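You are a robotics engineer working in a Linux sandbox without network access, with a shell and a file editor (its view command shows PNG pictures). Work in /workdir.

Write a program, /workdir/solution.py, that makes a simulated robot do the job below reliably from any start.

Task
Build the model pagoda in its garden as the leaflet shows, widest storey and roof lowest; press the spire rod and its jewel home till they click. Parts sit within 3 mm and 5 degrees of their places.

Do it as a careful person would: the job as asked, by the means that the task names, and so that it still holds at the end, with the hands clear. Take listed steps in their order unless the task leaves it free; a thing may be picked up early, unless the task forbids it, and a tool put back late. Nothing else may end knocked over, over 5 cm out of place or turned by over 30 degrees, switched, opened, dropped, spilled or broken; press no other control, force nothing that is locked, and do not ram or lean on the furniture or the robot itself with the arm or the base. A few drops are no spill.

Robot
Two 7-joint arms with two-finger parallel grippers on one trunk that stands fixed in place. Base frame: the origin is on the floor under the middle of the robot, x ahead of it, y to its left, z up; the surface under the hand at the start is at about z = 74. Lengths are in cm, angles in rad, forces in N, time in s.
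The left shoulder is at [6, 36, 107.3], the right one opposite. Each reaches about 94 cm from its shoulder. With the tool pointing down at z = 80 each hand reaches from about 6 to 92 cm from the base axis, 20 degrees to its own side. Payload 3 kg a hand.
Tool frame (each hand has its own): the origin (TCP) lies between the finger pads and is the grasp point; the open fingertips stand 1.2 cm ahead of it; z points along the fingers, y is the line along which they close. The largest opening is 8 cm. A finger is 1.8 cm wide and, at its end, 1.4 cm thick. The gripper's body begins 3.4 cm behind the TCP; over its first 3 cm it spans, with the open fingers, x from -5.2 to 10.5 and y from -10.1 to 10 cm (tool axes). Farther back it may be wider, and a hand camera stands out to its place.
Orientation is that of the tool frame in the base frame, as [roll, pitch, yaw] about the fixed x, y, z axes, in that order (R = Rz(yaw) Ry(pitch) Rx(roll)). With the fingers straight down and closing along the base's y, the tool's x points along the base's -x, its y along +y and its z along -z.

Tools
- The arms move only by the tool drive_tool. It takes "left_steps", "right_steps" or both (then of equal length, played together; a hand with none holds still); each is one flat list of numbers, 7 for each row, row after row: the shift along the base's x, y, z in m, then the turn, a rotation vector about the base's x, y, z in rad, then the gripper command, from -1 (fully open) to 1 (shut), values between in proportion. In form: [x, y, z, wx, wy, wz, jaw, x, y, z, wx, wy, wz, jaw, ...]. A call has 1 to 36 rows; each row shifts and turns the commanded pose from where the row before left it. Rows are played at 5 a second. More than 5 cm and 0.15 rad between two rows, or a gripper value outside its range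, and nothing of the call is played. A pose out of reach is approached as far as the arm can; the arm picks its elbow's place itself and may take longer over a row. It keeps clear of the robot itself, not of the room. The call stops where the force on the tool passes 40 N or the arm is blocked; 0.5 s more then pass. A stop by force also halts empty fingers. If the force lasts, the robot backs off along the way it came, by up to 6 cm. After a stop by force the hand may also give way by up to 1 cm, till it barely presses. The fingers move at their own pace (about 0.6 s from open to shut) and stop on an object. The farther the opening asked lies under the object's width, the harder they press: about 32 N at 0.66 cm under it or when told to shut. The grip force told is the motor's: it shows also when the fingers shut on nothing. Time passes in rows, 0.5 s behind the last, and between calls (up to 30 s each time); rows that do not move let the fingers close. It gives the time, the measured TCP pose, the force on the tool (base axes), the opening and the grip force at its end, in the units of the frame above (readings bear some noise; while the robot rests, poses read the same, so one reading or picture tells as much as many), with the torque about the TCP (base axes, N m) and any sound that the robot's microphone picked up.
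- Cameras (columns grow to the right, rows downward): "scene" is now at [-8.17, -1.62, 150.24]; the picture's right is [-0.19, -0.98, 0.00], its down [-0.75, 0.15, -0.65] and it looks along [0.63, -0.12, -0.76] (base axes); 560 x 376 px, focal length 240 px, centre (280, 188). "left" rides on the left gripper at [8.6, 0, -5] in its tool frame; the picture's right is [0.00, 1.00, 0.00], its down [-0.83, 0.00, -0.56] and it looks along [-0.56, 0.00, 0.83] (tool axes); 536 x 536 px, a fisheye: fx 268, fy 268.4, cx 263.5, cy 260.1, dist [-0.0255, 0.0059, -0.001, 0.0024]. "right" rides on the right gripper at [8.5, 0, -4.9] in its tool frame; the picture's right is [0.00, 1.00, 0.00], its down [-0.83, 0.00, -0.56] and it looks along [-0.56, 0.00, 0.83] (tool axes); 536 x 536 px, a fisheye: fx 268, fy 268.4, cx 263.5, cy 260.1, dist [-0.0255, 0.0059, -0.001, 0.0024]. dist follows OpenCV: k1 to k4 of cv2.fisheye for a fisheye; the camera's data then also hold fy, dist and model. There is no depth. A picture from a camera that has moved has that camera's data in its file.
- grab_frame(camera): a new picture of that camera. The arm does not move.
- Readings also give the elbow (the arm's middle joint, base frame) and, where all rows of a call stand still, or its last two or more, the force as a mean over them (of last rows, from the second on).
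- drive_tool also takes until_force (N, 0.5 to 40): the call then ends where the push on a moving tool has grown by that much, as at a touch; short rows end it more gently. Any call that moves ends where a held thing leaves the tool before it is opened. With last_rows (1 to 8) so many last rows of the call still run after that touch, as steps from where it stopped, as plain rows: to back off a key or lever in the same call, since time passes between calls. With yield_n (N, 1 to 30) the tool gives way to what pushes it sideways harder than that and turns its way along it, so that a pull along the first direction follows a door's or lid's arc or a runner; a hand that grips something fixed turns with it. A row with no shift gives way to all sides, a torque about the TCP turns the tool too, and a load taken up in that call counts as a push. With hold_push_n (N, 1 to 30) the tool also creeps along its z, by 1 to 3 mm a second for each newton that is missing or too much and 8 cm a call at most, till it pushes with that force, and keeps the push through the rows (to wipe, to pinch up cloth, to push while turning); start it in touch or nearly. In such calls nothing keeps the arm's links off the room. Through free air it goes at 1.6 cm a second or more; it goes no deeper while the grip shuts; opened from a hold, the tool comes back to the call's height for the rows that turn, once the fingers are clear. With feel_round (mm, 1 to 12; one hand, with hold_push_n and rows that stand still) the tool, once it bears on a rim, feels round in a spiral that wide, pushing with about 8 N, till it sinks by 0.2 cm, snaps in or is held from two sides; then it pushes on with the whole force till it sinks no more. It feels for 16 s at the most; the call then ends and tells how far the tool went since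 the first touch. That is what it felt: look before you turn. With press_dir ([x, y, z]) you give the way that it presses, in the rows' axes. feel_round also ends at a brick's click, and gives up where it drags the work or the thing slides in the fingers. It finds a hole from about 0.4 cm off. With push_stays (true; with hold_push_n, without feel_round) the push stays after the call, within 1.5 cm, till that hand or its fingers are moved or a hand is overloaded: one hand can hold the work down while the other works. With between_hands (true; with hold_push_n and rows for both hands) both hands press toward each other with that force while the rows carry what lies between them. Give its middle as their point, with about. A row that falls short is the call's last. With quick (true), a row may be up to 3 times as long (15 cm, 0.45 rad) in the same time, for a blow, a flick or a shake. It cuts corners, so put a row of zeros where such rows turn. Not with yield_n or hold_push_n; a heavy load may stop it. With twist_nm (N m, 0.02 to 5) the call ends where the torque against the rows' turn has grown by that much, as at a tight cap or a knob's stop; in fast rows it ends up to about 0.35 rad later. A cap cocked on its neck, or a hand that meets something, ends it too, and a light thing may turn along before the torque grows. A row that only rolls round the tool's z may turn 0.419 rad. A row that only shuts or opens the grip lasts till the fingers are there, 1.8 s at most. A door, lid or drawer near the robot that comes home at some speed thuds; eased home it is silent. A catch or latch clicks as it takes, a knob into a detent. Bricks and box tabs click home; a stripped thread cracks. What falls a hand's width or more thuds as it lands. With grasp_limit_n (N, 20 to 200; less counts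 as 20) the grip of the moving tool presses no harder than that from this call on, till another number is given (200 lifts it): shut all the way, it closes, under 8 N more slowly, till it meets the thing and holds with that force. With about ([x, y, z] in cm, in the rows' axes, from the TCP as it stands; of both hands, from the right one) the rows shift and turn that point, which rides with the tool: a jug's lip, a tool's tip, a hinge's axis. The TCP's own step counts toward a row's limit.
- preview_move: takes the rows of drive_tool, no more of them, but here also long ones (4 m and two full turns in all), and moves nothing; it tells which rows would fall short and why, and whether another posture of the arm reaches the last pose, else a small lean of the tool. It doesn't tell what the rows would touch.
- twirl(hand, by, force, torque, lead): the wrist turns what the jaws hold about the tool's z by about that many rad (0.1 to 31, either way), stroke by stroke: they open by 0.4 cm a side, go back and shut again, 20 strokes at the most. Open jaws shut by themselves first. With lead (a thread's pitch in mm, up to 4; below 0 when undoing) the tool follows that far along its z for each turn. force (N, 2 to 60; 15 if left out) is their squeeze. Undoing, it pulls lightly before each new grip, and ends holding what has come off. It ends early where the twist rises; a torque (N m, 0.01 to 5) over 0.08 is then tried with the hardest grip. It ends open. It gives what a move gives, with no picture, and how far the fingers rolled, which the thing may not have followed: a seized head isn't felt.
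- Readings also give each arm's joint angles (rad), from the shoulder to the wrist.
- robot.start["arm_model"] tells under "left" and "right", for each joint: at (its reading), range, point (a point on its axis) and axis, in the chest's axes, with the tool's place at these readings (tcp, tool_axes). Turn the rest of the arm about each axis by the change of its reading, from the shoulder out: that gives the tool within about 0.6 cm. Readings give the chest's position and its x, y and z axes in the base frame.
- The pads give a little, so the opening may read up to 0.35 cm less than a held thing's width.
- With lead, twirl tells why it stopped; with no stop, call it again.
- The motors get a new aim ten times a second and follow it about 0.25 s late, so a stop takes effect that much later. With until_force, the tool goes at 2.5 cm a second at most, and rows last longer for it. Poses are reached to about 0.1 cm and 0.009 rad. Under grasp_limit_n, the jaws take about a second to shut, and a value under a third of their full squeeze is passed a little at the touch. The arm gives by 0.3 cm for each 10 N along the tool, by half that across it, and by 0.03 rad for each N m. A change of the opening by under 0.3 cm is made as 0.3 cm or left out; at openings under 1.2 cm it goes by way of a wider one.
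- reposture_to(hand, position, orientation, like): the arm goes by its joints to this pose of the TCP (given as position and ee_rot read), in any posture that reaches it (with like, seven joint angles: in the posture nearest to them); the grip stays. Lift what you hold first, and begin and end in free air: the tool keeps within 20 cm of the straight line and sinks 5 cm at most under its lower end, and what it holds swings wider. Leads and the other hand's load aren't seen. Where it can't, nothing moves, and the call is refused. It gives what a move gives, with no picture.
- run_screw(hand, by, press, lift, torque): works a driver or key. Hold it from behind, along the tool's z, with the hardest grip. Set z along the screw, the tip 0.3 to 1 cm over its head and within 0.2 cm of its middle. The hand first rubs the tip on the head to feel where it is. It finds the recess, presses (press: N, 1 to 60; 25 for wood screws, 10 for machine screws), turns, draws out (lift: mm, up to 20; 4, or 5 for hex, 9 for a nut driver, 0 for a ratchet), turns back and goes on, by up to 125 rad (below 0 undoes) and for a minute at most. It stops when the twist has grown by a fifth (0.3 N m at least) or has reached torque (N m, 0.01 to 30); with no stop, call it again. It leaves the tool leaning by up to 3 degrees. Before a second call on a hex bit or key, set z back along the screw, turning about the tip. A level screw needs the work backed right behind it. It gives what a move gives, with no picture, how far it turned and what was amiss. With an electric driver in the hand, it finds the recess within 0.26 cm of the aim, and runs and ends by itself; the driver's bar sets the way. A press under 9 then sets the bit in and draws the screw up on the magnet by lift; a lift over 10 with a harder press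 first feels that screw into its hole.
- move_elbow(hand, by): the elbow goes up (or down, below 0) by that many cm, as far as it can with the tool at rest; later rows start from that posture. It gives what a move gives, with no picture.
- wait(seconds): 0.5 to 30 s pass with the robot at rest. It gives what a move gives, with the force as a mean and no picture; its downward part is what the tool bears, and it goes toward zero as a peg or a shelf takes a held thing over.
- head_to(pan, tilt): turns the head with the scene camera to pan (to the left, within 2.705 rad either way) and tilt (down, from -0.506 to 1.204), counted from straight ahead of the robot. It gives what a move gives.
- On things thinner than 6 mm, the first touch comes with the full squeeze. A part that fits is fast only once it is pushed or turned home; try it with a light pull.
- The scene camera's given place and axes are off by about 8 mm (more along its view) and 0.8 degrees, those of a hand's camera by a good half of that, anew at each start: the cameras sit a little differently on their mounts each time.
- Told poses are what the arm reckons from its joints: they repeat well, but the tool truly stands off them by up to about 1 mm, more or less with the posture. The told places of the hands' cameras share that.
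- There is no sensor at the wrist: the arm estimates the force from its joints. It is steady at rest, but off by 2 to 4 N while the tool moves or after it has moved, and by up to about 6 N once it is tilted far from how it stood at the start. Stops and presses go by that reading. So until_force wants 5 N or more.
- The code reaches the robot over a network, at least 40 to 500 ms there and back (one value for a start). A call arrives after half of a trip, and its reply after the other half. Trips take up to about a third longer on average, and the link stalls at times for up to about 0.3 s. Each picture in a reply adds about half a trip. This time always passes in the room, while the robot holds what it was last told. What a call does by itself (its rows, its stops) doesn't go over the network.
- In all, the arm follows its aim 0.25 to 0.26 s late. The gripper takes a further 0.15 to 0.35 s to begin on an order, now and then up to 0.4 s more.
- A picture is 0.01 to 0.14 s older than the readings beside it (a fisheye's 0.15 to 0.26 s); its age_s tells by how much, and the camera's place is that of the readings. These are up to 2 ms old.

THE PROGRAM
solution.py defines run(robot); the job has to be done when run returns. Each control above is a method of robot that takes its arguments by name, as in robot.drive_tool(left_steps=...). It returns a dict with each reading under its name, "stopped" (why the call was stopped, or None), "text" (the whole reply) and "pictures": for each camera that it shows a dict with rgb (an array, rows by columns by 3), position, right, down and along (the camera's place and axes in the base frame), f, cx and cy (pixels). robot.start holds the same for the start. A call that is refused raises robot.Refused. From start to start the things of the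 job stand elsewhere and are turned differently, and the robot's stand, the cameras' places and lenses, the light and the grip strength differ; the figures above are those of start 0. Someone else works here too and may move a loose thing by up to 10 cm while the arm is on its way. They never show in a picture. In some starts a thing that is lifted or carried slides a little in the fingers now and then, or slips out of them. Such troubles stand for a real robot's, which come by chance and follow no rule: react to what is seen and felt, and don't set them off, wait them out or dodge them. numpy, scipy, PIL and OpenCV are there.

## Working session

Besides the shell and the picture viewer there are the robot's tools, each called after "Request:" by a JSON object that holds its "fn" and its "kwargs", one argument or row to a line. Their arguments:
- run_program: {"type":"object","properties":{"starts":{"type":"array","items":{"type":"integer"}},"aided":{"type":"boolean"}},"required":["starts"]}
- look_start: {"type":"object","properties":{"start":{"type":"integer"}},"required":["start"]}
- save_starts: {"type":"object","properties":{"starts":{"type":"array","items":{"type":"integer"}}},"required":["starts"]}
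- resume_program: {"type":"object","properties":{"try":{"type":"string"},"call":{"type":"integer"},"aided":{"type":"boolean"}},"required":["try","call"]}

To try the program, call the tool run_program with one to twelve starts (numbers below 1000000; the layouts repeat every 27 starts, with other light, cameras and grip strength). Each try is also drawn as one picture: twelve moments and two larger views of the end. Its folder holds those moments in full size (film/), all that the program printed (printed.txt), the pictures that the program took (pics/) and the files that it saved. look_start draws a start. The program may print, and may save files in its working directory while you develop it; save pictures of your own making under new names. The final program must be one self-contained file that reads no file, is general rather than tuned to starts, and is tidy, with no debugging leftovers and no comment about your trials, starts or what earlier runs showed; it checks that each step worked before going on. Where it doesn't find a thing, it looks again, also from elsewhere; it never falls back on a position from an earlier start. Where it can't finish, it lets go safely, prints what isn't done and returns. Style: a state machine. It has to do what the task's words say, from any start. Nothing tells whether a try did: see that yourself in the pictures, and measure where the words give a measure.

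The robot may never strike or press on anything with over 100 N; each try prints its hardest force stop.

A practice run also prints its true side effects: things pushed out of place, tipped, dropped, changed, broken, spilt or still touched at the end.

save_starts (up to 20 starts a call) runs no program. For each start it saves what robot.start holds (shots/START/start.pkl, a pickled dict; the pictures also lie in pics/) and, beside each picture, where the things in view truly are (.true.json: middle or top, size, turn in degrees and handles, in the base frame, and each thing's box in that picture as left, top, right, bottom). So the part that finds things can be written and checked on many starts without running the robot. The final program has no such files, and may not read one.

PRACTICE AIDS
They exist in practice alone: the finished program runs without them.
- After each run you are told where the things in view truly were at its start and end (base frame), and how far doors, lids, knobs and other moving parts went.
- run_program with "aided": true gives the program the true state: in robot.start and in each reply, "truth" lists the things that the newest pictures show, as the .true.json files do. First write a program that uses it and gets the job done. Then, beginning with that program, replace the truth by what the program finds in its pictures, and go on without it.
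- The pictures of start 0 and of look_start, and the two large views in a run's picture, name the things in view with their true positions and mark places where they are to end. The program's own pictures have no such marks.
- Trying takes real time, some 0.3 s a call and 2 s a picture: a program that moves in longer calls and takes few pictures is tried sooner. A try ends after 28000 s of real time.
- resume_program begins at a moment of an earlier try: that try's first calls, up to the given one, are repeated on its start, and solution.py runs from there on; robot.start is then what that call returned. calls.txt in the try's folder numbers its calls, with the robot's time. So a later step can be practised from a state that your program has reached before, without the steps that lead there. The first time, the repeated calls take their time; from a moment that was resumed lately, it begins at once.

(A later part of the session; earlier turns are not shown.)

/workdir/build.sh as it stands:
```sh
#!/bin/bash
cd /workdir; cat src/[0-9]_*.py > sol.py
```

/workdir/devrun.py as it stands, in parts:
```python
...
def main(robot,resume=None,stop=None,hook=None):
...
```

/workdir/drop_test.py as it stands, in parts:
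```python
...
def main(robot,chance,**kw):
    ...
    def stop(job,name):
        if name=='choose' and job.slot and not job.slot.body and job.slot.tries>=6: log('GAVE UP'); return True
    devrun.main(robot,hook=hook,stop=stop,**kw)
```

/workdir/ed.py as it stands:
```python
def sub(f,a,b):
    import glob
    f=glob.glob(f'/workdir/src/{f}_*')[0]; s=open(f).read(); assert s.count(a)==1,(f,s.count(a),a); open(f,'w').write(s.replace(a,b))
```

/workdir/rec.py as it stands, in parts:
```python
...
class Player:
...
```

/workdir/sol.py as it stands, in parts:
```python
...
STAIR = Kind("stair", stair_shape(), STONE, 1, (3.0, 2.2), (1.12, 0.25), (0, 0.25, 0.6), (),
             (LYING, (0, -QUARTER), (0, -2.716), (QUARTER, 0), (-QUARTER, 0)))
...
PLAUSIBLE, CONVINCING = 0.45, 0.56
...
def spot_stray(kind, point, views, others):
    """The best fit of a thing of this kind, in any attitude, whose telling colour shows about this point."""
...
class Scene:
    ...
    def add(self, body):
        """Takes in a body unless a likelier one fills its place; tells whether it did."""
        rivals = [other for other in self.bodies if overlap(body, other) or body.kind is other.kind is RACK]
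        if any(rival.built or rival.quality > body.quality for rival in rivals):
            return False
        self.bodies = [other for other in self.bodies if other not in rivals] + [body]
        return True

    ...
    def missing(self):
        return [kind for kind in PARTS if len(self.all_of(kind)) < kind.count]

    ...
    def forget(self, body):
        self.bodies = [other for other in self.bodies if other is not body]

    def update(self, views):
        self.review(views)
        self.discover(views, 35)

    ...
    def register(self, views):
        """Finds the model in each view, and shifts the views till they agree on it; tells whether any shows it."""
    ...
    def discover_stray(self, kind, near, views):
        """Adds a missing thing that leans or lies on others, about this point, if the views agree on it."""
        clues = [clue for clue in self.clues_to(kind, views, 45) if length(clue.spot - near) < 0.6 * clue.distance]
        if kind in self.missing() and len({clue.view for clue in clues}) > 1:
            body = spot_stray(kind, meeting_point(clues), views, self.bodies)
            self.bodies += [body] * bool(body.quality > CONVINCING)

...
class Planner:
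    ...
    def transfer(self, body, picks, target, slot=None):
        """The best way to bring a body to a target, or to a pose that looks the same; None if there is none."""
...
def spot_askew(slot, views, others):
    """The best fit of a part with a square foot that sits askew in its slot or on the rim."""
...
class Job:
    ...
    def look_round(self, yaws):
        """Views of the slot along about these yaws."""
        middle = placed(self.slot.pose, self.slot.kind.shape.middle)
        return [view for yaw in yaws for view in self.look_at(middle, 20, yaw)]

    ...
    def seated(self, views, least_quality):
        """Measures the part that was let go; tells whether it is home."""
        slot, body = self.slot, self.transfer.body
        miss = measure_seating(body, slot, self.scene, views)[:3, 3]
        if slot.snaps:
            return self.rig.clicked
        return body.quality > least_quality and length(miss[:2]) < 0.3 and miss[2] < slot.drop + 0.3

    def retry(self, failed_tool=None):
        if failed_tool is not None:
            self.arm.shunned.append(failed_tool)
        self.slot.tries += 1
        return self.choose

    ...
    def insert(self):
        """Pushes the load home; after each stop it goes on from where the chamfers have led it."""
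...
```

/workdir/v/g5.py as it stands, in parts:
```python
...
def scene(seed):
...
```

```bash
cd /workdir && export PYTHONPATH=$PYTHONPATH:. && cat > /tmp/e2.py <<'E'
from ed import sub
sub(8,'''        scene, body = self.scene, self.transfer.body
        scene.forget(body)
        views = self.look_round((0, 0.9, -0.9))
        if body.kind.fold:
            scene.register(views)
            body.pose = spot_askew(self.slot, views, scene.bodies).pose
        done = self.seated(views, CONVINCING)
        if done or body.quality > CONVINCING:
            scene.bodies.append(body)
            return self.tick_off if done else self.retry()
        scene.update(views)
        scene.discover_stray(body.kind, body.middle, views)
        if body.kind in scene.missing():
            body = max(body, spot_stray(body.kind, body.middle, views, scene.bodies), key=lambda match: match.quality)
            scene.bodies += [body] * bool(body.quality > PLAUSIBLE)
        return self.retry()
''','''        scene, body, kind = self.scene, self.transfer.body, self.slot.kind
        scene.forget(body)
        views = self.look_round((0, 0.9, -0.9))
        if kind.fold:
            scene.register(views)
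            body.pose = spot_askew(self.slot, views, scene.bodies).pose
        if self.seated(views, CONVINCING):
            scene.bodies.append(body)
            return self.tick_off
        if body.quality < CONVINCING:
            scene.update(views)
            scene.discover_stray(kind, body.middle, views)
            if kind is STAIR and kind in scene.missing():
                # Its colour gives no clue to it between the platform and the path.
                body = max(body, spot_stray(kind, body.middle, views, scene.bodies), key=lambda match: match.quality)
        scene.bodies += [body] * bool(kind in scene.missing() and body.quality > PLAUSIBLE)
        return self.retry()
''')
sub(8,"        self.pecks, self.looks, self.rig.clicked = 0, 0, False\n","        self.pecks = self.looks = 0\n")
sub(8,"        self.scene.handled.add(body.kind)\n","        self.scene.handled.add(body.kind)\n        self.rig.clicked = False\n")
E
python3 /tmp/e2.py && ./build.sh && ls runs/042_start7/job_28* && cat > solution.py <<'E'
import sys; sys.path.insert(0,'/workdir')
import devrun
def run(robot): devrun.main(robot,resume='/workdir/runs/042_start7/job_283_recover.pkl',stop=lambda job,name: name=='choose' and job.slots[1].body is not None or job.slot.tries>8)
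E
```

```text
runs/042_start7/job_280_grasp.pkl
runs/042_start7/job_283_recover.pkl
runs/042_start7/job_286_choose.pkl
runs/042_start7/job_286_search.pkl
```

Request:
{"fn": "resume_program", "kwargs": {
  "try": "042_start7",
  "call": 283,
  "aided": true
}}

```text
start 7: the program ran to its end; ended at 664 s after 47 calls; force stops 1, the hardest at 40 N; side effects: none; picture: runs/043_start7/film.png
truly, at the start (base frame, cm): widest pagoda storey middle [55.7, 3.8, 75.1], turned -162.0 degrees; widest pagoda roof middle [53.9, -60.3, 75.4], turned 113.0 degrees; wide pagoda storey middle [80.2, -12.2, 75.1], turned -78.0 degrees; wide pagoda roof middle [77.0, -38.3, 75.4], turned 91.0 degrees; middling pagoda storey middle [72.1, 23.5, 75.1], turned 175.0 degrees; middling pagoda roof middle [60.0, -37.7, 75.4], turned 75.0 degrees; narrow pagoda storey middle [45.5, 11.4, 75.1], turned 138.0 degrees; narrow pagoda roof middle [76.0, -56.5, 75.4], turned -22.0 degrees; narrowest pagoda storey middle [65.8, 4.1, 75.1], turned -10.0 degrees; narrowest pagoda roof middle [80.3, -23.7, 76.0], turned -43.0 degrees; model lantern middle [34.3, 10.3, 76.3], turned -112.0 degrees; model lantern middle [61.5, 22.9, 76.3], turned 25.0 degrees; model tree middle [60.2, 13.2, 78.1], turned 125.0 degrees; model stair middle [71.4, 10.3, 75.0], turned -73.0 degrees; spire dome middle [49.0, 1.5, 74.6], turned 125.0 degrees; ring stack middle [80.6, 25.2, 75.7], turned -50.0 degrees
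truly, at the end (base frame, cm): widest pagoda storey middle [55.7, 3.8, 75.1], turned -162.0 degrees; widest pagoda roof middle [53.9, -60.3, 75.4], turned 113.0 degrees; wide pagoda storey middle [80.2, -12.2, 75.1], turned -78.0 degrees; wide pagoda roof middle [77.0, -38.3, 75.4], turned 91.0 degrees; middling pagoda storey middle [72.1, 23.5, 75.1], turned 175.0 degrees; middling pagoda roof middle [60.0, -37.7, 75.4], turned 75.0 degrees; narrow pagoda storey middle [45.5, 11.4, 75.1], turned 138.0 degrees; narrow pagoda roof middle [76.0, -56.5, 75.4], turned -22.0 degrees; narrowest pagoda storey middle [65.8, 4.1, 75.1], turned -10.0 degrees; narrowest pagoda roof middle [80.3, -23.7, 76.0], turned -43.0 degrees; model lantern middle [34.3, 10.3, 76.3], turned -112.0 degrees; model lantern middle [61.5, 22.9, 76.3], turned 25.0 degrees; model tree middle [64.5, -6.3, 78.8], turned 180.0 degrees; model stair middle [57.1, -14.6, 75.6], turned -90.0 degrees; spire dome middle [49.0, 1.5, 74.6], turned 125.0 degrees; ring stack middle [80.6, 25.2, 75.7], turned -50.0 degrees
built 2 tries 230000000000000000 cpu 13 real 111
```

```bash
cd /workdir && grep -v "travel failed" runs/043_start7/trace.txt | cut -c1-190; grep -n "40 N\|passed" runs/042_start7/calls.txt | head; export PYTHONPATH=$PYTHONPATH:.; python3 - <<'E'
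import rec
p=rec.Player('042_start7')
for i,(n,k,r) in enumerate(p.log):
    if isinstance(r,dict) and r.get('stopped') and 'as much as was asked' not in str(r['stopped']): print(i,n,str(r['stopped'])[:200],r['left_position'],r['right_position'])
E
```

```text
[283] t578 cpu1 recover 
[285] t582 cpu1 locate 
   ASKEW@296 stair 57.4 -14.6 76.5 20d q0.65
[296] t599 cpu7 choose miss -0.04 -0.07 0.97 19d ax -0.04 -0.07 q0.64
[296] t599 cpu8 approach === stair l c3.1 w3.0 t14/8 y-178/179 at 57.3 -14.6 76.5
[299] t612 cpu9 grasp q0.48 at 57.34 -14.59 76.54
[302] t619 cpu9 lift 
[303] t621 cpu9 carry open 2.96 F25.1 spin0.00 yaw2
[305] t623 cpu9 watch 
[307] t631 cpu10 align observer az-75 rise12 d26 t44
   [309] joint 0.09 -0.06 2.20 / -0.0 0.9 -0.0 grip -0.01 -0.06 -0.02 / -0.2 1.1 -0.0 q0.68 base q0.68 drift -0.01 -0.02 0.03 garden 59.86 -14.78 74.03
[313] t637 cpu11 align 
   [315] joint -0.06 0.04 1.43 / 0.2 2.8 0.0 grip -0.09 -0.03 0.04 / -0.2 4.3 -0.0 q0.58 base q0.65 drift -0.00 -0.01 -0.01 garden 59.83 -14.78 74.03
[315] t637 cpu12 tip_in 
   [320] creep ok 0.26 -0.24 1.28 / -8.3 -12.1 -0.1 F -1.1 0.3 2.0 T 0.08 -0.16 0.02  
   [321] creep ok -0.10 0.08 1.29 / -7.7 -11.8 -0.0 F 0.0 -2.1 1.0 T -0.04 -0.19 -0.04  
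   [322] creep ok -0.07 0.04 0.84 / 0.2 -0.1 0.1 F -0.7 -1.9 2.0 T 0.11 -0.45 -0.09  
   [323] creep ok -0.05 0.08 0.04 / 0.1 -0.2 -0.0 F 3.0 -1.8 5.9 T 0.15 -0.21 -0.07  
[323] t651 cpu12 release 
[326] t656 cpu12 verify 
[330] t664 cpu13 tick_off 
[330] t664 cpu13 choose miss -0.05 0.06 0.08 2d ax -0.05 0.06 q0.65
283 drive_tool stopped in row 3 (right hand): the force on the tool passed its limit at 40 N (the readings are from after the stop); the commanded pose is now the measured one [33.06, 55.96, 101.98] [56.94, -15.24, 78.81]
```

```bash
cd /workdir && sed -i 's/job.slot.tries>=6/job.slot.tries>=9/' drop_test.py && cat > solution.py <<'E'
import sys; sys.path.insert(0,'/workdir')
import drop_test
def run(robot): drop_test.main(robot,lambda i: [0.8,0.6,0.1,0.1,0,0.3,0,0.2,0,0.2,0,0.2,0,0.3,0,0.4,0.7,0.7][i])
E
```

```text
(no output)
```

Request:
{"fn": "run_program", "kwargs": {
  "starts": [2,3,6,8,9,11,12,14],
  "aided": true
}}

```text
start 2: the program ran to its end; ended at 2241 s after 1001 calls; force stops 0; side effects: none; picture: runs/044_start2/film.png
truly, at the start (base frame, cm): widest pagoda storey middle [45.7, 14.1, 75.1], turned -38.0 degrees; widest pagoda roof middle [47.8, -62.0, 75.4], turned 176.0 degrees; wide pagoda storey middle [39.2, -12.8, 75.1], turned -119.0 degrees; wide pagoda roof middle [56.7, -45.2, 75.4], turned -159.0 degrees; middling pagoda storey middle [70.7, 24.5, 75.1], turned -84.0 degrees; middling pagoda roof middle [41.3, -27.6, 75.4], turned 15.0 degrees; narrow pagoda storey middle [49.1, -1.2, 75.1], turned -94.0 degrees; narrow pagoda roof middle [66.3, -61.0, 75.4], turned 168.0 degrees; narrowest pagoda storey middle [57.2, 1.2, 75.1], turned -61.0 degrees; narrowest pagoda roof middle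 [79.7, -32.7, 76.0], turned 66.0 degrees; model lantern middle [80.2, 4.4, 76.3], turned -45.0 degrees; model lantern middle [85.0, 12.9, 76.3], turned 29.0 degrees; model tree middle [58.6, 9.4, 78.1], turned 29.0 degrees; model stair middle [65.1, -4.6, 75.0], turned -84.0 degrees; spire dome middle [59.3, -4.8, 74.6], turned -124.0 degrees; ring stack middle [60.8, 21.8, 75.7], turned 142.0 degrees
truly, at the end (base frame, cm): widest pagoda roof middle [62.5, -20.0, 79.5], turned 0.0 degrees; wide pagoda storey middle [62.5, -20.0, 81.0], turned 90.0 degrees; wide pagoda roof middle [62.6, -19.9, 82.8], turned 180.0 degrees; middling pagoda storey middle [62.6, -19.9, 84.3], turned -90.0 degrees; middling pagoda roof middle [62.6, -19.9, 86.1], turned 0.0 degrees; narrow pagoda storey middle [62.6, -19.9, 87.6], turned 180.0 degrees; narrow pagoda roof middle [62.6, -19.9, 89.4], turned 179.0 degrees; narrowest pagoda storey middle [62.6, -19.9, 90.9], turned 0.0 degrees; narrowest pagoda roof middle [62.6, -20.0, 93.3], turned 180.0 degrees; model lantern middle [54.7, -15.5, 77.1], turned -90.0 degrees; model lantern middle [54.7, -24.5, 77.1], turned 0.0 degrees; model tree middle [64.4, -11.6, 78.8], turned 179.0 degrees; model stair middle [57.1, -20.0, 75.6], turned -90.0 degrees; ring stack middle [62.5, -20.0, 98.2], turned -39.0 degrees
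built 18 tries 310000010000000002 cpu 491 real 3272

start 3: the program ran to its end; ended at 2351 s after 1016 calls; force stops 0; side effects: none; picture: runs/044_start3/film.png
truly, at the start (base frame, cm): widest pagoda storey middle [36.5, -4.8, 75.1], turned -158.0 degrees; widest pagoda roof middle [59.2, -67.5, 75.4], turned 136.0 degrees; wide pagoda storey middle [41.0, -15.4, 75.1], turned -59.0 degrees; wide pagoda roof middle [78.6, -46.8, 75.4], turned 73.0 degrees; middling pagoda storey middle [65.9, 21.7, 75.1], turned 69.0 degrees; middling pagoda roof middle [39.7, -38.2, 75.4], turned -87.0 degrees; narrow pagoda storey middle [86.3, 4.5, 75.1], turned -110.0 degrees; narrow pagoda roof middle [74.4, -60.6, 75.4], turned -179.0 degrees; narrowest pagoda storey middle [82.5, -20.8, 75.1], turned 117.0 degrees; narrowest pagoda roof middle [77.7, -31.5, 76.0], turned -64.0 degrees; model lantern middle [84.2, -1.7, 76.3], turned -61.0 degrees; model lantern middle [80.8, -8.9, 76.3], turned 51.0 degrees; model tree middle [44.2, 7.1, 78.1], turned -23.0 degrees; model stair middle [56.5, 7.1, 75.0], turned -1.0 degrees; spire dome middle [53.0, -3.3, 74.6], turned 47.0 degrees; ring stack middle [44.7, -27.7, 75.7], turned 104.0 degrees
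truly, at the end (base frame, cm): widest pagoda roof middle [62.3, -25.0, 79.5], turned -180.0 degrees; wide pagoda roof middle [62.3, -25.0, 82.8], turned 180.0 degrees; middling pagoda storey middle [62.2, -24.9, 84.3], turned 0.0 degrees; middling pagoda roof middle [62.2, -24.9, 86.1], turned -90.0 degrees; narrow pagoda storey middle [62.2, -24.9, 87.6], turned -90.0 degrees; narrow pagoda roof middle [62.3, -24.9, 89.4], turned -90.0 degrees; narrowest pagoda storey middle [62.3, -24.9, 90.9], turned 180.0 degrees; narrowest pagoda roof middle [62.3, -24.8, 93.3], turned 0.0 degrees; model lantern middle [54.6, -29.5, 77.1], turned 90.0 degrees; model lantern middle [54.5, -20.5, 77.1], turned 90.0 degrees; model tree middle [64.2, -16.6, 78.8], turned 179.0 degrees; model stair middle [56.9, -25.0, 75.6], turned -90.0 degrees; spire dome middle [62.3, -24.8, 95.9], turned 124.0 degrees; ring stack middle [62.3, -24.9, 98.2], turned -174.0 degrees
built 18 tries 300000000000000111 cpu 473 real 3469

start 6: the program ran to its end; ended at 2145 s after 964 calls; force stops 1, the hardest at 40 N; side effects: none; picture: runs/044_start6/film.png
truly, at the start (base frame, cm): widest pagoda storey middle [57.0, 1.5, 75.1], turned 34.0 degrees; widest pagoda roof middle [46.4, -64.9, 75.4], turned 90.0 degrees; wide pagoda storey middle [45.6, -11.0, 75.1], turned -36.0 degrees; wide pagoda roof middle [66.8, -47.6, 75.4], turned -85.0 degrees; middling pagoda storey middle [34.3, -5.5, 75.1], turned -128.0 degrees; middling pagoda roof middle [38.7, -38.9, 75.4], turned 68.0 degrees; narrow pagoda storey middle [50.9, 18.8, 75.1], turned -5.0 degrees; narrow pagoda roof middle [66.6, -69.0, 75.4], turned -79.0 degrees; narrowest pagoda storey middle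 [83.4, -11.8, 75.1], turned 78.0 degrees; narrowest pagoda roof middle [75.1, -33.1, 76.0], turned -88.0 degrees; model lantern middle [64.2, -5.1, 76.3], turned -141.0 degrees; model lantern middle [68.0, 7.6, 76.3], turned -176.0 degrees; model tree middle [86.9, 7.2, 78.1], turned -75.0 degrees; model stair middle [56.7, -9.0, 75.0], turned 23.0 degrees; spire dome middle [46.2, -27.9, 74.6], turned 178.0 degrees; ring stack middle [44.5, -20.4, 75.7], turned -1.0 degrees
truly, at the end (base frame, cm): widest pagoda roof middle [62.4, -24.9, 79.5], turned 89.0 degrees; wide pagoda storey middle [62.4, -24.9, 81.0], turned 0.0 degrees; wide pagoda roof middle [62.4, -24.9, 82.8], turned 0.0 degrees; middling pagoda roof middle [62.4, -24.9, 86.1], turned 91.0 degrees; narrow pagoda storey middle [62.5, -24.9, 87.6], turned 91.0 degrees; narrow pagoda roof middle [63.1, -13.8, 78.8], turned 98.0 degrees; narrowest pagoda storey middle [62.9, -12.3, 79.3], turned -82.0 degrees; narrowest pagoda roof middle [61.1, -36.7, 78.8], turned -110.0 degrees; model lantern middle [54.6, -20.4, 77.1], turned -89.0 degrees; model lantern middle [54.5, -29.5, 77.1], turned -180.0 degrees; model tree middle [64.5, -16.8, 78.9], turned 180.0 degrees; model stair middle [56.9, -24.9, 75.6], turned -90.0 degrees; ring stack middle [44.5, -20.4, 75.7], turned -1.0 degrees; ornament holder middle [73.1, -9.3, 75.5], turned -90.0 degrees; model garden middle [59.7, -25.0, 75.8], turned -90.0 degrees; notebook middle [98.9, 30.0, 74.6], turned -84.0 degrees
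built 15 tries 011110000000000900 cpu 622 real 3180

start 8: the program ran to its end; ended at 2843 s after 1242 calls; force stops 0; side effects: none; picture: runs/044_start8/film.png
truly, at the start (base frame, cm): widest pagoda storey middle [82.2, 2.5, 75.1], turned -57.0 degrees; widest pagoda roof middle [61.6, -43.6, 75.4], turned -41.0 degrees; wide pagoda storey middle [41.9, 3.4, 75.1], turned -177.0 degrees; wide pagoda roof middle [77.7, -24.7, 75.4], turned -144.0 degrees; middling pagoda storey middle [40.5, 31.5, 75.1], turned 161.0 degrees; middling pagoda roof middle [44.2, -23.5, 75.4], turned -99.0 degrees; narrow pagoda storey middle [57.1, 15.2, 75.1], turned -113.0 degrees; narrow pagoda roof middle [79.4, -43.3, 75.4], turned 177.0 degrees; narrowest pagoda storey middle [73.3, 1.2, 75.1], turned -65.0 degrees; narrowest pagoda roof middle [75.7, -9.3, 76.0], turned 14.0 degrees; model lantern middle [58.7, 26.1, 76.3], turned 6.0 degrees; model lantern middle [78.8, 38.4, 76.3], turned 132.0 degrees; model tree middle [93.2, 18.2, 78.1], turned 132.0 degrees; model stair middle [56.5, 31.6, 75.0], turned 42.0 degrees; spire dome middle [85.1, 16.6, 74.6], turned -121.0 degrees; ring stack middle [72.8, 29.8, 77.2], turned -153.0 degrees
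truly, at the end (base frame, cm): widest pagoda storey middle [62.4, -5.0, 77.7], turned 0.0 degrees; widest pagoda roof middle [62.4, -5.0, 79.5], turned 89.0 degrees; wide pagoda storey middle [62.4, -5.0, 81.0], turned 0.0 degrees; wide pagoda roof middle [62.4, -5.0, 82.8], turned 0.0 degrees; middling pagoda storey middle [62.4, -5.0, 84.3], turned -90.0 degrees; middling pagoda roof middle [62.4, -5.1, 86.1], turned 0.0 degrees; narrow pagoda storey middle [62.4, -5.1, 87.6], turned 0.0 degrees; narrow pagoda roof middle [62.4, -5.1, 89.4], turned -90.0 degrees; narrowest pagoda storey middle [62.4, -5.2, 90.9], turned 90.0 degrees; narrowest pagoda roof middle [62.4, -5.1, 93.3], turned 180.0 degrees; model lantern middle [54.6, -0.5, 77.1], turned 180.0 degrees; model lantern middle [54.6, -9.5, 77.1], turned -180.0 degrees; model tree middle [64.3, 3.4, 78.8], turned 1.0 degrees; model stair middle [57.0, -5.0, 75.6], turned -90.0 degrees; ring stack middle [62.3, -5.1, 98.2], turned -160.0 degrees
built 18 tries 400000010100000111 cpu 386 real 3798

start 9: the program ran to its end; ended at 1170 s after 520 calls; force stops 0; side effects: none; picture: runs/044_start9/film.png
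truly, at the start (base frame, cm): widest pagoda storey middle [64.7, 21.4, 75.1], turned 162.0 degrees; widest pagoda roof middle [59.7, -62.1, 75.4], turned 76.0 degrees; wide pagoda storey middle [62.2, -8.1, 75.1], turned 161.0 degrees; wide pagoda roof middle [68.1, -44.4, 75.4], turned 103.0 degrees; middling pagoda storey middle [40.1, 4.4, 75.1], turned 108.0 degrees; middling pagoda roof middle [42.7, -37.2, 75.4], turned 162.0 degrees; narrow pagoda storey middle [54.2, 20.1, 75.1], turned 3.0 degrees; narrow pagoda roof middle [78.5, -60.8, 75.4], turned 151.0 degrees; narrowest pagoda storey middle [54.0, -7.8, 75.1], turned 90.0 degrees; narrowest pagoda roof middle [77.1, -26.4, 76.0], turned -78.0 degrees; model lantern middle [58.0, 2.4, 76.3], turned 85.0 degrees; model lantern middle [66.6, -0.6, 76.3], turned 149.0 degrees; model tree middle [86.2, -0.7, 78.1], turned -138.0 degrees; model stair middle [86.8, 12.6, 75.0], turned 96.0 degrees; spire dome middle [83.2, -13.9, 74.6], turned 162.0 degrees; ring stack middle [63.0, 10.9, 75.7], turned -22.0 degrees
truly, at the end (base frame, cm): widest pagoda storey middle [64.7, 21.4, 75.1], turned 162.0 degrees; widest pagoda roof middle [59.7, -62.1, 75.4], turned 76.0 degrees; wide pagoda storey middle [62.2, -8.1, 75.1], turned 161.0 degrees; wide pagoda roof middle [68.1, -44.4, 75.4], turned 103.0 degrees; middling pagoda storey middle [40.1, 4.4, 75.1], turned 108.0 degrees; middling pagoda roof middle [42.7, -37.2, 75.4], turned 162.0 degrees; narrow pagoda storey middle [54.2, 20.1, 75.1], turned 3.0 degrees; narrow pagoda roof middle [78.5, -60.8, 75.4], turned 151.0 degrees; narrowest pagoda storey middle [54.0, -7.8, 75.1], turned 90.0 degrees; narrowest pagoda roof middle [77.1, -26.4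, 76.0], turned -78.0 degrees; model lantern middle [58.0, 2.4, 76.3], turned 85.0 degrees; model lantern middle [66.6, -0.6, 76.3], turned 149.0 degrees; model tree middle [86.2, -0.7, 78.1], turned -138.0 degrees; model stair middle [82.6, 21.6, 75.0], turned 97.0 degrees; spire dome middle [83.2, -13.9, 74.6], turned 162.0 degrees; ring stack middle [63.0, 10.9, 75.7], turned -22.0 degrees
built 0 tries 900000000000000000 cpu 238 real 1455

start 11: the program ran to its end; ended at 2352 s after 1032 calls; force stops 0; side effects: pg jewel on the floor; picture: runs/044_start11/film.png
truly, at the start (base frame, cm): widest pagoda storey middle [85.1, 3.4, 75.1], turned -127.0 degrees; widest pagoda roof middle [47.1, -63.7, 75.4], turned 10.0 degrees; wide pagoda storey middle [37.8, -10.3, 75.1], turned -110.0 degrees; wide pagoda roof middle [72.0, -48.2, 75.4], turned -75.0 degrees; middling pagoda storey middle [76.8, 20.3, 75.1], turned 106.0 degrees; middling pagoda roof middle [57.9, -49.7, 75.4], turned 97.0 degrees; narrow pagoda storey middle [62.7, 0.7, 75.1], turned -147.0 degrees; narrow pagoda roof middle [69.1, -64.3, 75.4], turned 73.0 degrees; narrowest pagoda storey middle [42.3, -30.2, 75.1], turned -17.0 degrees; narrowest pagoda roof middle [79.1, -24.1, 76.0], turned -13.0 degrees; model lantern middle [68.0, 7.7, 76.3], turned -6.0 degrees; model lantern middle [66.0, 3.9, 75.1], turned -76.0 degrees; model tree middle [45.9, 11.8, 78.1], turned -80.0 degrees; model stair middle [63.8, 12.4, 75.0], turned 167.0 degrees; spire dome middle [72.9, -36.5, 74.6], turned -20.0 degrees; ring stack middle [73.6, 6.7, 77.2], turned -129.0 degrees
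truly, at the end (base frame, cm): widest pagoda storey middle [62.4, -25.0, 77.7], turned -90.0 degrees; widest pagoda roof middle [62.4, -24.9, 79.5], turned 179.0 degrees; wide pagoda storey middle [62.4, -24.9, 81.0], turned 179.0 degrees; wide pagoda roof middle [62.4, -24.9, 82.8], turned -1.0 degrees; middling pagoda storey middle [62.4, -24.9, 84.3], turned 179.0 degrees; middling pagoda roof middle [62.4, -24.9, 86.1], turned -91.0 degrees; narrow pagoda storey middle [62.4, -24.9, 87.6], turned -1.0 degrees; narrow pagoda roof middle [62.5, -24.9, 89.4], turned 89.0 degrees; narrowest pagoda roof middle [62.4, -24.9, 93.3], turned -90.0 degrees; model lantern middle [54.6, -20.4, 77.1], turned -90.0 degrees; model lantern middle [54.6, -29.4, 77.1], turned 89.0 degrees; model tree middle [64.4, -16.6, 78.8], turned 0.0 degrees; model stair middle [57.0, -25.0, 75.6], turned -90.0 degrees; spire dome middle [62.4, -24.9, 95.9], turned 35.0 degrees; ring stack middle [62.5, -24.9, 98.2], turned 66.0 degrees; spire rod middle [62.4, -24.9, 97.7], turned 44.0 degrees
built 17 tries 330000000110000009 cpu 469 real 3211

start 12: the program ran to its end; ended at 2682 s after 1048 calls; force stops 2, the hardest at 40 N; side effects: none; picture: runs/044_start12/film.png
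truly, at the start (base frame, cm): widest pagoda storey middle [41.3, 0.8, 75.1], turned 57.0 degrees; widest pagoda roof middle [47.5, -60.8, 75.4], turned 26.0 degrees; wide pagoda storey middle [54.0, 24.8, 75.1], turned 68.0 degrees; wide pagoda roof middle [72.3, -41.3, 75.4], turned -98.0 degrees; middling pagoda storey middle [41.8, -21.9, 75.1], turned -119.0 degrees; middling pagoda roof middle [47.6, -43.9, 75.4], turned -120.0 degrees; narrow pagoda storey middle [83.3, 23.1, 75.1], turned -84.0 degrees; narrow pagoda roof middle [72.4, -58.4, 75.4], turned 115.0 degrees; narrowest pagoda storey middle [82.8, 12.2, 75.1], turned 51.0 degrees; narrowest pagoda roof middle [77.1, -28.3, 76.0], turned 172.0 degrees; model lantern middle [82.4, -5.9, 76.3], turned -124.0 degrees; model lantern middle [81.9, 0.9, 76.3], turned 84.0 degrees; model tree middle [43.2, 20.8, 78.1], turned -131.0 degrees; model stair middle [75.8, -13.5, 75.0], turned -12.0 degrees; spire dome middle [83.3, -12.0, 74.6], turned -126.0 degrees; ring stack middle [59.7, 2.6, 75.7], turned 23.0 degrees
truly, at the end (base frame, cm): widest pagoda roof middle [62.8, -20.1, 79.5], turned 0.0 degrees; wide pagoda storey middle [62.8, -20.1, 81.0], turned 90.0 degrees; wide pagoda roof middle [62.8, -20.1, 82.8], turned -90.0 degrees; middling pagoda storey middle [62.8, -20.1, 84.3], turned -89.0 degrees; middling pagoda roof middle [62.8, -20.1, 86.1], turned -89.0 degrees; narrow pagoda storey middle [62.8, -20.1, 87.6], turned -179.0 degrees; narrow pagoda roof middle [62.8, -20.1, 89.4], turned -178.0 degrees; narrowest pagoda storey middle [62.8, -20.1, 90.9], turned 2.0 degrees; narrowest pagoda roof middle [62.8, -20.1, 93.3], turned 92.0 degrees; model lantern middle [55.0, -24.6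, 77.1], turned 91.0 degrees; model lantern middle [55.0, -15.6, 77.1], turned -90.0 degrees; model tree middle [64.7, -11.7, 78.8], turned 90.0 degrees; model stair middle [57.4, -20.1, 75.6], turned -90.0 degrees; ring stack middle [62.8, -20.1, 98.2], turned 175.0 degrees
built 18 tries 420000000001000104 cpu 676 real 3823

start 14: the program ran to its end; ended at 2199 s after 944 calls; force stops 0; side effects: none; picture: runs/044_start14/film.png
truly, at the start (base frame, cm): widest pagoda storey middle [90.8, 15.4, 75.1], turned -172.0 degrees; widest pagoda roof middle [45.8, -43.4, 75.4], turned 52.0 degrees; wide pagoda storey middle [61.1, 34.9, 75.1], turned -85.0 degrees; wide pagoda roof middle [79.1, -16.8, 75.4], turned 11.0 degrees; middling pagoda storey middle [42.2, 5.3, 75.1], turned 34.0 degrees; middling pagoda roof middle [42.9, -18.8, 75.4], turned -120.0 degrees; narrow pagoda storey middle [59.8, 15.5, 75.1], turned -20.0 degrees; narrow pagoda roof middle [67.4, -30.3, 75.4], turned 1.0 degrees; narrowest pagoda storey middle [48.0, 37.0, 75.1], turned 121.0 degrees; narrowest pagoda roof middle [77.8, -2.5, 76.0], turned -87.0 degrees; model lantern middle [47.6, 26.4, 76.3], turned 143.0 degrees; model lantern middle [42.7, 16.2, 76.3], turned -137.0 degrees; model tree middle [66.0, 26.2, 78.1], turned 132.0 degrees; model stair middle [87.9, 28.5, 75.0], turned -168.0 degrees; spire dome middle [57.3, 22.2, 74.6], turned 80.0 degrees; ring stack middle [57.8, 9.2, 75.7], turned 171.0 degrees
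truly, at the end (base frame, cm): widest pagoda storey middle [62.4, -5.0, 77.7], turned 180.0 degrees; widest pagoda roof middle [62.4, -5.0, 79.5], turned 0.0 degrees; wide pagoda storey middle [62.4, -5.0, 81.0], turned 90.0 degrees; wide pagoda roof middle [62.4, -5.0, 82.8], turned -1.0 degrees; middling pagoda storey middle [62.4, -5.0, 84.3], turned 89.0 degrees; middling pagoda roof middle [62.4, -5.0, 86.1], turned -1.0 degrees; narrow pagoda storey middle [62.4, -5.0, 87.6], turned 89.0 degrees; narrow pagoda roof middle [62.4, -5.1, 89.4], turned -91.0 degrees; narrowest pagoda storey middle [62.4, -5.0, 90.9], turned 89.0 degrees; narrowest pagoda roof middle [62.4, -5.0, 93.3], turned -92.0 degrees; model lantern middle [54.6, -9.4, 77.1], turned -90.0 degrees; model lantern middle [54.6, -0.5, 77.1], turned -180.0 degrees; model tree middle [64.3, 3.4, 78.8], turned 89.0 degrees; model stair middle [57.0, -5.0, 75.6], turned -90.0 degrees; ring stack middle [62.4, -5.0, 98.2], turned 78.0 degrees
built 18 tries 420100010100000001 cpu 410 real 3119
```

```bash
cd /workdir; for s in 9 6 11 12; do echo == $s; grep -v "travel failed" runs/044_start$s/trace.txt | cut -c1-140 | awk '/DROP/{f=1} /tick_off/{f=0} f' | grep "DROP\|ASKEW\|STRAY\|approach\|take_back\|put_aside\|search\|GAVE\|recover\|grasp" | head -60; done
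```

```text
== 9
== 6
   DROP stair by 0.2 0.0 0.4 seat 57.0 -25.1 75.6 truth {(57.2 -25.2 76.6 0)}
[116] t237 cpu90 recover 
   ASKEW@131 stair 57.2 -25.1 76.6 1d q0.81
[131] t263 cpu97 approach === stair r c1.1 w3.0 t6/7 y0/-0 at 57.2 -25.1 76.6
[134] t273 cpu98 grasp q0.80 at 57.22 -25.08 76.62
   DROP lantern by 0.1 0.5 0.7 seat 54.6 -20.3 77.1 truth {(64.2 -5.1 76.3 0) (54.1 -22.9 76.7 87)}
[178] t347 cpu103 recover 
   ASKEW@191 lantern 54.4 -22.4 76.6 45d q0.38
[191] t368 cpu117 approach === lantern r c0.9 w2.3 t7/8 y38/90 at 64.2 -5.0 76.4
[196] t391 cpu118 grasp q0.69 at 64.27 -5.00 76.41
   DROP lantern by -0.1 -0.2 1.5 seat 54.6 -29.4 77.1 truth {(54.6 -20.4 77.1 0) (54.5 -31.9 76.7 87)}
[256] t523 cpu137 recover 
   ASKEW@270 lantern 54.6 -31.4 76.5 41d q0.38
[270] t548 cpu150 approach === lantern r c3.2 w2.3 t27/60 y90/-91 at 54.5 -31.8 76.7
[273] t568 cpu151 grasp q0.61 at 54.56 -31.80 76.70
   DROP dome by 0.4 0.0 1.3 seat 62.5 -24.9 95.9 truth {(80.5 -39.8 75.1 90)}
[688] t1366 cpu267 recover 
[699] t1384 cpu273 search missing ['dome']
[708] t1402 cpu283 approach === VIA dome r c6.1 w2.1 t30/51 y-3/-138 at 80.4 -39.7 75.0
[711] t1414 cpu283 grasp q0.90 at 80.63 -39.66 75.04
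[721] t1437 cpu284 approach === dome r c2.1 w2.1 t1/7 y38/-0 at 80.4 -39.5 74.6
[725] t1448 cpu284 grasp q0.65 at 80.31 -39.51 74.61
   STRAY@768 dome 62 -25 88 -> 61.5 -25.8 87.3 159d q0.00
[768] t1530 cpu310 search missing ['dome']
   STRAY@784 dome 60 -39 77 -> 60.4 -38.2 78.8 106d q0.70
[784] t1571 cpu329 approach === dome r c2.4 w2.1 t31/75 y70/-45 at 60.4 -38.2 78.8
[786] t1590 cpu329 approach === dome r c3.7 w2.1 t46/60 y-110/150 at 60.4 -38.2 78.8
[790] t1599 cpu331 search missing ['dome']
   STRAY@813 dome 65 -33 77 -> 65.7 -32.8 76.5 132d q0.29
   STRAY@827 dome 64 -33 76 -> 63.4 -33.7 75.4 116d q0.28
   STRAY@855 dome 73 -9 75 -> 73.0 -8.8 74.5 29d q0.00
[881] t1880 cpu442 approach === VIA dome l c6.6 w2.1 t30/43 y2/92 at 72.8 -8.6 75.0
[884] t1894 cpu442 search missing ['dome']
   STRAY@908 dome 62 -33 77 -> 61.3 -31.9 76.3 89d q0.30
[919] t1976 cpu487 approach === VIA dome r c6.9 w2.1 t30/51 y48/138 at 72.8 1.1 75.0
[924] t2001 cpu490 search missing ['dome']
   STRAY@939 dome 73 2 75 -> 73.1 1.9 75.0 53d q0.86
[939] t2034 cpu555 search missing ['dome']
   STRAY@951 dome 73 1 75 -> 72.7 1.6 75.1 53d q0.79
[951] t2084 cpu620 approach === VIA dome r c6.7 w2.1 t52/52 y-179/1 at 72.7 1.6 75.1
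[959] t2137 cpu620 grasp q0.79 at 72.75 1.56 75.07
[961] t2142 cpu620 recover 
GAVE UP
== 11
   DROP tree by 0.3 -0.2 0.1 seat 64.4 -16.7 78.9 truth {(64.5 -12.5 75.6 109)}
[121] t285 cpu67 recover 
   ASKEW@134 tree 64.5 -18.0 78.0 23d q0.23
[134] t308 cpu92 approach === VIA tree r c2.2 w2.7 t10/10 y91/180 at 64.6 -12.4 75.5
[140] t345 cpu92 grasp q0.51 at 64.47 -12.50 75.57
[151] t369 cpu102 approach === VIA tree r c6.5 w2.7 t28/79 y-0/45 at 40.6 15.0 75.6
[155] t388 cpu102 grasp q0.37 at 40.49 15.03 75.57
[166] t413 cpu102 search missing ['tree']
[172] t427 cpu115 approach === VIA tree r c4.3 w2.7 t26/75 y-147/180 at 46.7 -18.0 75.4
[178] t456 cpu116 grasp q0.77 at 46.63 -18.15 75.48
[185] t469 cpu116 recover 
[188] t473 cpu131 approach === VIA tree r c4.8 w2.7 t22/79 y-152/180 at 46.7 -18.0 75.5
[191] t492 cpu131 grasp q0.81 at 46.69 -17.99 75.48
[202] t516 cpu132 approach === tree r c0.0 w2.7 t0/0 y0/-0 at 40.4 14.9 78.1
[206] t528 cpu132 grasp q0.84 at 40.46 14.87 78.18
   DROP stair by 0.3 0.2 1.2 seat 57.0 -25.1 75.6 truth {(57.2 -24.9 76.5 34)}
[300] t768 cpu183 recover 
   ASKEW@314 stair 57.3 -24.8 76.5 34d q0.62
[314] t792 cpu192 approach === stair l c4.2 w3.0 t19/23 y8/0 at 57.3 -24.8 76.6
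[317] t805 cpu192 grasp q0.61 at 57.29 -24.85 76.61
   DROP middling roof by 0.3 0.3 0.4 seat 62.6 -24.9 86.1 truth {(62.9 -24.6 86.8 0)}
[608] t1356 cpu250 recover 
   ASKEW@621 middling roof 63.0 -24.6 86.8 0d q0.79
[621] t1375 cpu263 approach === middling roof r c0.0 w3.4 t0/0 y-1/89 at 63.0 -24.6 86.8
[626] t1397 cpu265 grasp q0.67 at 62.91 -24.68 86.87
   DROP narrowest roof by -0.2 -0.1 1.2 seat 62.5 -25.1 93.3 truth {(62.5 -25.0 93.3 0)}
[778] t1697 cpu306 recover 
   ASKEW@796 narrowest roof 62.5 -25.1 93.2 0d q0.89
   DROP jewel by -0.1 -0.3 1.5 seat 62.4 -25.0 101.1 truth set()
[1015] t2324 cpu462 recover 
GAVE UP
== 12
   DROP tree by 0.1 -0.0 1.1 seat 64.5 -11.6 78.9 truth {(59.6 -11.3 77.1 101)}
[148] t376 cpu106 recover 
   ASKEW@161 tree 64.5 -13.1 77.9 25d q0.19
   STRAY@161 tree 60 -11 75 -> 60.6 -10.8 74.9 26d q0.41
[161] t402 cpu135 search missing ['tree']
   STRAY@174 tree 60 -12 76 -> 58.2 -11.2 75.4 6d q0.58
[174] t465 cpu209 search missing ['tree']
[177] t503 cpu223 approach === VIA tree l c3.1 w2.7 t26/75 y3/45 at 59.5 -11.3 77.0
[180] t525 cpu223 grasp q0.36 at 59.53 -11.25 77.07
[191] t553 cpu224 approach === tree r c0.0 w2.7 t0/0 y83/-45 at 60.2 12.5 78.2
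[197] t569 cpu224 grasp q0.74 at 60.32 12.66 78.18
   DROP stair by -0.5 -0.1 0.1 seat 57.2 -19.9 75.6 truth {(57.1 -20.1 76.5 32)}
[266] t710 cpu234 recover 
   ASKEW@280 stair 57.0 -20.1 76.6 32d q0.53
   STRAY@280 stair 57 -20 77 -> 56.7 -20.0 76.0 145d q0.59
[280] t738 cpu336 approach === VIA stair r c1.6 w3.7 t8/8 y13/-2 at 56.7 -20.0 76.0
[285] t779 cpu337 grasp q0.71 at 56.79 -19.89 76.02
[295] t802 cpu362 approach === VIA stair r c0.3 w3.7 t0/0 y-176/-176 at 40.4 18.0 75.5
[299] t839 cpu371 approach === VIA stair r c4.8 w3.0 t30/51 y167/166 at 41.5 18.0 75.1
[302] t854 cpu371 grasp q0.64 at 41.44 18.05 75.08
[312] t877 cpu372 approach === stair r c0.9 w3.0 t1/8 y166/180 at 41.3 18.2 75.2
[315] t884 cpu372 grasp q0.32 at 41.33 18.15 75.22
   DROP narrow roof by 0.1 0.3 0.1 seat 62.8 -20.2 89.4 truth {(62.9 -20.1 89.4 0)}
[684] t1683 cpu447 recover 
   ASKEW@695 narrow roof 63.0 -20.0 89.4 0d q0.79
   DROP dome by 0.1 0.2 1.2 seat 62.9 -20.1 95.9 truth {(69.8 2.2 74.6 0)}
[807] t1990 cpu492 recover 
[818] t2013 cpu498 search missing ['dome']
[824] t2029 cpu520 approach === VIA dome r c2.2 w2.1 t0/0 y-0/-0 at 69.9 2.2 74.6
[827] t2057 cpu521 grasp q0.75 at 69.84 2.25 74.60
[837] t2079 cpu524 approach === dome r c2.2 w2.1 t0/0 y7/-179 at 50.7 12.6 74.6
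[840] t2087 cpu524 grasp q0.90 at 50.71 12.56 74.62
   DROP ring stack by -0.4 -0.4 0.6 seat 62.9 -20.1 98.2 truth {(62.8 -20.7 102.1 17)}
[887] t2208 cpu539 recover 
   DROP jewel by 0.1 0.2 0.3 seat 62.8 -20.1 101.1 truth set()
[912] t2268 cpu546 recover 
[923] t2290 cpu552 search missing ['jewel']
   STRAY@951 jewel 73 9 76 -> 73.1 8.9 75.3 56d q0.79
[951] t2372 cpu621 search missing ['jewel']
[964] t2446 cpu634 approach === jewel r c3.4 w1.6 t0/90 y-142/-44 at 67.6 -1.3 74.8
[967] t2453 cpu634 grasp q0.50 at 67.62 -1.29 74.78
[984] t2499 cpu644 take_back 
[994] t2540 cpu648 approach === jewel r c3.3 w1.6 t0/90 y-144/-43 at 67.5 -0.6 74.9
[997] t2546 cpu649 grasp q0.78 at 67.54 -0.56 74.87
```

```bash
cd /workdir && grep -v "travel failed" runs/044_start9/trace.txt | cut -c1-150 | grep -v "lift \|choose $" | head -70; echo; grep -v "travel failed" runs/044_start6/trace.txt | cut -c1-190 | awk '/^\[725\]/{f=1} /^\[768\]/{f=0} f'; echo;  grep -v "travel failed" runs/044_start11/trace.txt | cut -c1-190 | tail -8
```

```text
[0] t0 cpu1 find_garden 
[6] t7 cpu1 calibrate 
[36] t67 cpu5 survey 
[59] t98 cpu38 search missing ['tree']
[153] t295 cpu69 search missing ['tree']
[238] t500 cpu84 search missing ['tree']
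   STRAY@253 tree 65 -24 74 -> 65.6 -23.5 73.9 56d q0.41
   STRAY@275 tree 62 -21 74 -> 62.0 -21.0 74.4 123d q0.00
[339] t756 cpu153 search missing ['tree']
   STRAY@376 tree 63 -21 75 -> 62.4 -20.6 74.2 110d q0.00
[430] t945 cpu199 search missing ['tree']
[517] t1157 cpu237 approach === VIA stair l c1.2 w3.0 t22/22 y-174/-0 at 86.8 12.6 75.0
GAVE UP

[725] t1448 cpu284 grasp q0.65 at 80.31 -39.51 74.61
[728] t1454 cpu284 lift 
[729] t1456 cpu284 carry open 1.96 F39.7 spin0.00 yaw44
[731] t1462 cpu285 watch 
[733] t1470 cpu285 align observer az75 rise-0 d26 t56
   [735] joint 0.10 0.10 6.72 / 0.3 -8.8 -0.0 grip 0.09 0.08 0.07 / -0.1 -9.0 -0.0 q0.75 base q0.04 drift 0.02 0.04 -0.18 garden 59.82 -24.81 74.06
[736] t1475 cpu289 align 
   [738] joint -0.14 0.08 6.13 / -0.4 -0.3 -0.0 grip -0.05 0.07 0.17 / -0.5 -9.2 -0.0 q0.69 base q0.05 drift 0.00 -0.01 -0.12 garden 59.80 -24.83 74.01
[738] t1475 cpu292 insert 
   [743] creep ok 0.01 -0.00 1.03 / 0.3 -0.0 -0.0 F 1.5 -0.1 -0.3 T 0.12 -0.06 -0.01  
[743] t1490 cpu292 release 
[749] t1498 cpu292 verify 
[759] t1516 cpu300 locate 
   STRAY@768 dome 62 -25 88 -> 61.5 -25.8 87.3 159d q0.00

[1006] t2298 cpu460 lift 
[1007] t2300 cpu461 carry open 1.51 F25.7 spin0.00 yaw37
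[1011] t2318 cpu462 watch 
   DROP jewel by -0.1 -0.3 1.5 seat 62.4 -25.0 101.1 truth set()
[1015] t2324 cpu462 recover 
[1017] t2328 cpu462 locate 
[1032] t2352 cpu469 choose miss 0.04 -0.00 -0.03 0d ax 0.03 0.08 q0.28
GAVE UP
```

```bash
cd /workdir && export PYTHONPATH=$PYTHONPATH:.; cat > v/stops.py <<'E'
import rec,sys
for run in sys.argv[1:]:
    p=rec.Player(run)
    for i,(n,k,r) in enumerate(p.log):
        if isinstance(r,dict) and (r.get('stopped') and 'as much as was asked' not in str(r['stopped']) or r.get('heard')): print(run,i,n,str(r['stopped'])[:90],r.get('heard'),r['left_position'],r['right_position'])
E
python3 v/stops.py 044_start6 044_start12 044_start11; grep -v "travel failed" runs/044_start11/trace.txt | cut -c1-150 | awk '/^\[8[89]/{f=1} f' | grep -v "lift \|choose $" | head -50
```

```text
044_start6 662 drive_tool stopped in row 11 (right hand): the force on the tool changed by as much as was asked; the snap [58.06, -8.69, 106.26] [62.55, -24.99, 98.57]
044_start6 686 drive_tool None thud, thud [33.06, 56.03, 101.97] [62.93, -24.93, 104.7]
044_start6 748 drive_tool None thud [66.97, -8.62, 105.02] [62.62, -24.97, 97.68]
044_start6 786 drive_tool stopped in row 19 (right hand): the force on the tool passed its limit at 40 N (the readin None [33.11, 56.03, 101.97] [60.22, -38.93, 84.42]
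044_start12 76 drive_tool stopped in row 8 (right hand): the held thing left the tool; the commanded pose is now the thud [32.99, 55.94, 102.01] [79.95, -9.37, 84.51]
044_start12 288 drive_tool stopped in row 3 (right hand): the force on the tool passed its limit at 40 N (the reading None [32.92, 56.04, 101.94] [56.8, -19.86, 77.15]
044_start12 666 drive_tool stopped in row 6 (right hand): the held thing left the tool; the commanded pose is now the None [33.01, 56.03, 101.97] [72.59, -58.33, 81.39]
044_start12 784 drive_tool None snap [67.24, -3.96, 106.38] [62.73, -20.1, 98.38]
044_start12 805 drive_tool None thud, thud [33.0, 56.05, 102.11] [63.05, -19.82, 104.57]
044_start12 910 drive_tool None thud [32.87, 56.01, 102.02] [63.47, -20.36, 103.38]
044_start12 992 drive_tool stopped in row 1 (right hand): the force on the tool passed its limit at 40 N (the reading None [32.96, 56.01, 102.02] [67.17, -0.99, 75.52]
044_start12 1021 drive_tool stopped in row 15 (right hand): the force on the tool changed by as much as was asked; the snap [60.84, -12.0, 108.74] [63.5, -20.64, 100.8]
044_start11 183 drive_tool stopped in row 7 (right hand): the held thing left the tool; the commanded pose is now the None [32.94, 56.02, 102.01] [47.37, -17.56, 80.41]
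044_start11 250 drive_tool stopped in row 10 (left hand): the held thing left the tool; the commanded pose is now the None [63.15, 1.13, 81.35] [32.97, -56.01, 102.07]
044_start11 663 drive_tool stopped in row 11 (right hand): the held thing left the tool; the commanded pose is now th thud [32.87, 56.05, 102.12] [54.5, -9.2, 92.68]
044_start11 816 drive_tool stopped in row 9 (right hand): the force on the tool changed by as much as was asked; the  snap [58.29, -8.93, 106.5] [62.9, -24.99, 98.54]
044_start11 907 drive_tool stopped in row 20 (right hand): the held thing left the tool; the commanded pose is now th thud [33.15, 55.91, 101.99] [66.11, -10.03, 106.26]
044_start11 984 drive_tool stopped in row 7 (right hand): the held thing left the tool; the commanded pose is now the thud [32.99, 56.0, 101.99] [51.9, 6.34, 96.97]
044_start11 1013 drive_tool None thud [32.87, 55.96, 101.94] [62.46, -26.06, 104.61]
044_start11 1016 drive_tool None thud, thud, thud, thud [32.87, 55.96, 101.94] [62.46, -26.06, 104.61]
[881] t1940 cpu343 align 
   [883] joint -0.01 -0.05 4.73 / 0.0 0.1 -0.0 grip 0.11 0.10 -0.01 / 0.2 0.1 0.0 q0.69 base q0.66 drift 0.00 0.00 -0.02 garden 59.81 -25.08 73.93
[883] t1940 cpu347 insert 
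   [888] creep ok -0.03 0.03 0.04 / 0.1 0.2 0.0 F 1.4 1.8 5.1 T 0.07 0.21 0.16  
[888] t1957 cpu347 release 
[894] t1965 cpu347 verify 
[898] t1976 cpu351 tick_off 
[898] t1976 cpu351 choose miss 0.02 -0.02 0.01 0d ax -0.08 0.06 q0.73
[898] t1976 cpu353 approach === jewel r c3.4 w1.6 t0/90 y101/-46 at 67.2 -5.7 74.8
[901] t1984 cpu353 grasp q0.85 at 67.14 -5.72 74.78
[905] t1993 cpu353 carry open 1.51 F25.5 spin0.00 yaw-78
[909] t2002 cpu354 recover 
[912] t2006 cpu355 search missing ['jewel']
[927] t2039 cpu371 approach === VIA jewel r c1.8 w2.5 t0/0 y0/0 at 69.7 8.5 74.8
[933] t2065 cpu388 approach === VIA jewel r c2.5 w2.5 t0/0 y-24/6 at 69.6 8.4 74.8
[936] t2086 cpu389 grasp q0.52 at 69.64 8.40 74.79
   [938] creep STOP miss -0.01 0.07 1.32 F 1.5 0.4 1.1 T 0.18 0.18 -0.01  
[938] t2091 cpu389 recover 
[941] t2095 cpu403 approach === VIA jewel l c1.9 w2.5 t0/0 y-18/-3 at 69.6 8.5 74.8
[946] t2120 cpu418 approach === VIA jewel l c2.5 w2.5 t0/0 y-25/5 at 69.7 8.6 74.8
[949] t2138 cpu418 grasp q0.70 at 69.66 8.58 74.78
   [951] creep STOP miss -0.05 0.04 1.38 F -1.5 0.3 2.2 T -0.11 -0.21 0.01  
[951] t2143 cpu418 recover 
[954] t2146 cpu434 approach === VIA jewel l c3.2 w2.5 t0/0 y156/-174 at 69.6 8.6 74.8
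[958] t2172 cpu448 approach === VIA jewel l c2.5 w2.5 t0/0 y174/174 at 69.7 8.5 74.8
[961] t2190 cpu448 grasp q0.68 at 69.72 8.54 74.79
[965] t2199 cpu448 carry open 1.68 F25.0 spin0.00 yaw-73
[967] t2203 cpu448 set_down 
   [968] creep ok miss 0.02 0.01 0.05 F -2.7 0.1 4.8 T -0.22 -0.29 0.03  
[971] t2209 cpu450 approach === jewel r c3.3 w1.6 t0/90 y32/-46 at 51.7 6.4 74.8
[978] t2229 cpu451 grasp q0.82 at 51.75 6.36 74.78
[982] t2237 cpu451 carry open 1.51 F25.1 spin0.00 yaw-148
[986] t2243 cpu451 recover 
[989] t2247 cpu456 approach === jewel r c1.7 w1.6 t0/0 y105/-1 at 54.5 7.8 75.1
[992] t2257 cpu458 search missing ['jewel']
[997] t2271 cpu460 approach === jewel r c3.3 w1.6 t0/90 y-143/-46 at 55.2 8.4 74.8
[1003] t2291 cpu460 grasp q0.41 at 55.10 8.23 74.78
[1007] t2300 cpu461 carry open 1.51 F25.7 spin0.00 yaw37
[1011] t2318 cpu462 watch 
   DROP jewel by -0.1 -0.3 1.5 seat 62.4 -25.0 101.1 truth set()
[1015] t2324 cpu462 recover 
[1017] t2328 cpu462 locate 
[1032] t2352 cpu469 choose miss 0.04 -0.00 -0.03 0d ax 0.03 0.08 q0.28
GAVE UP
```

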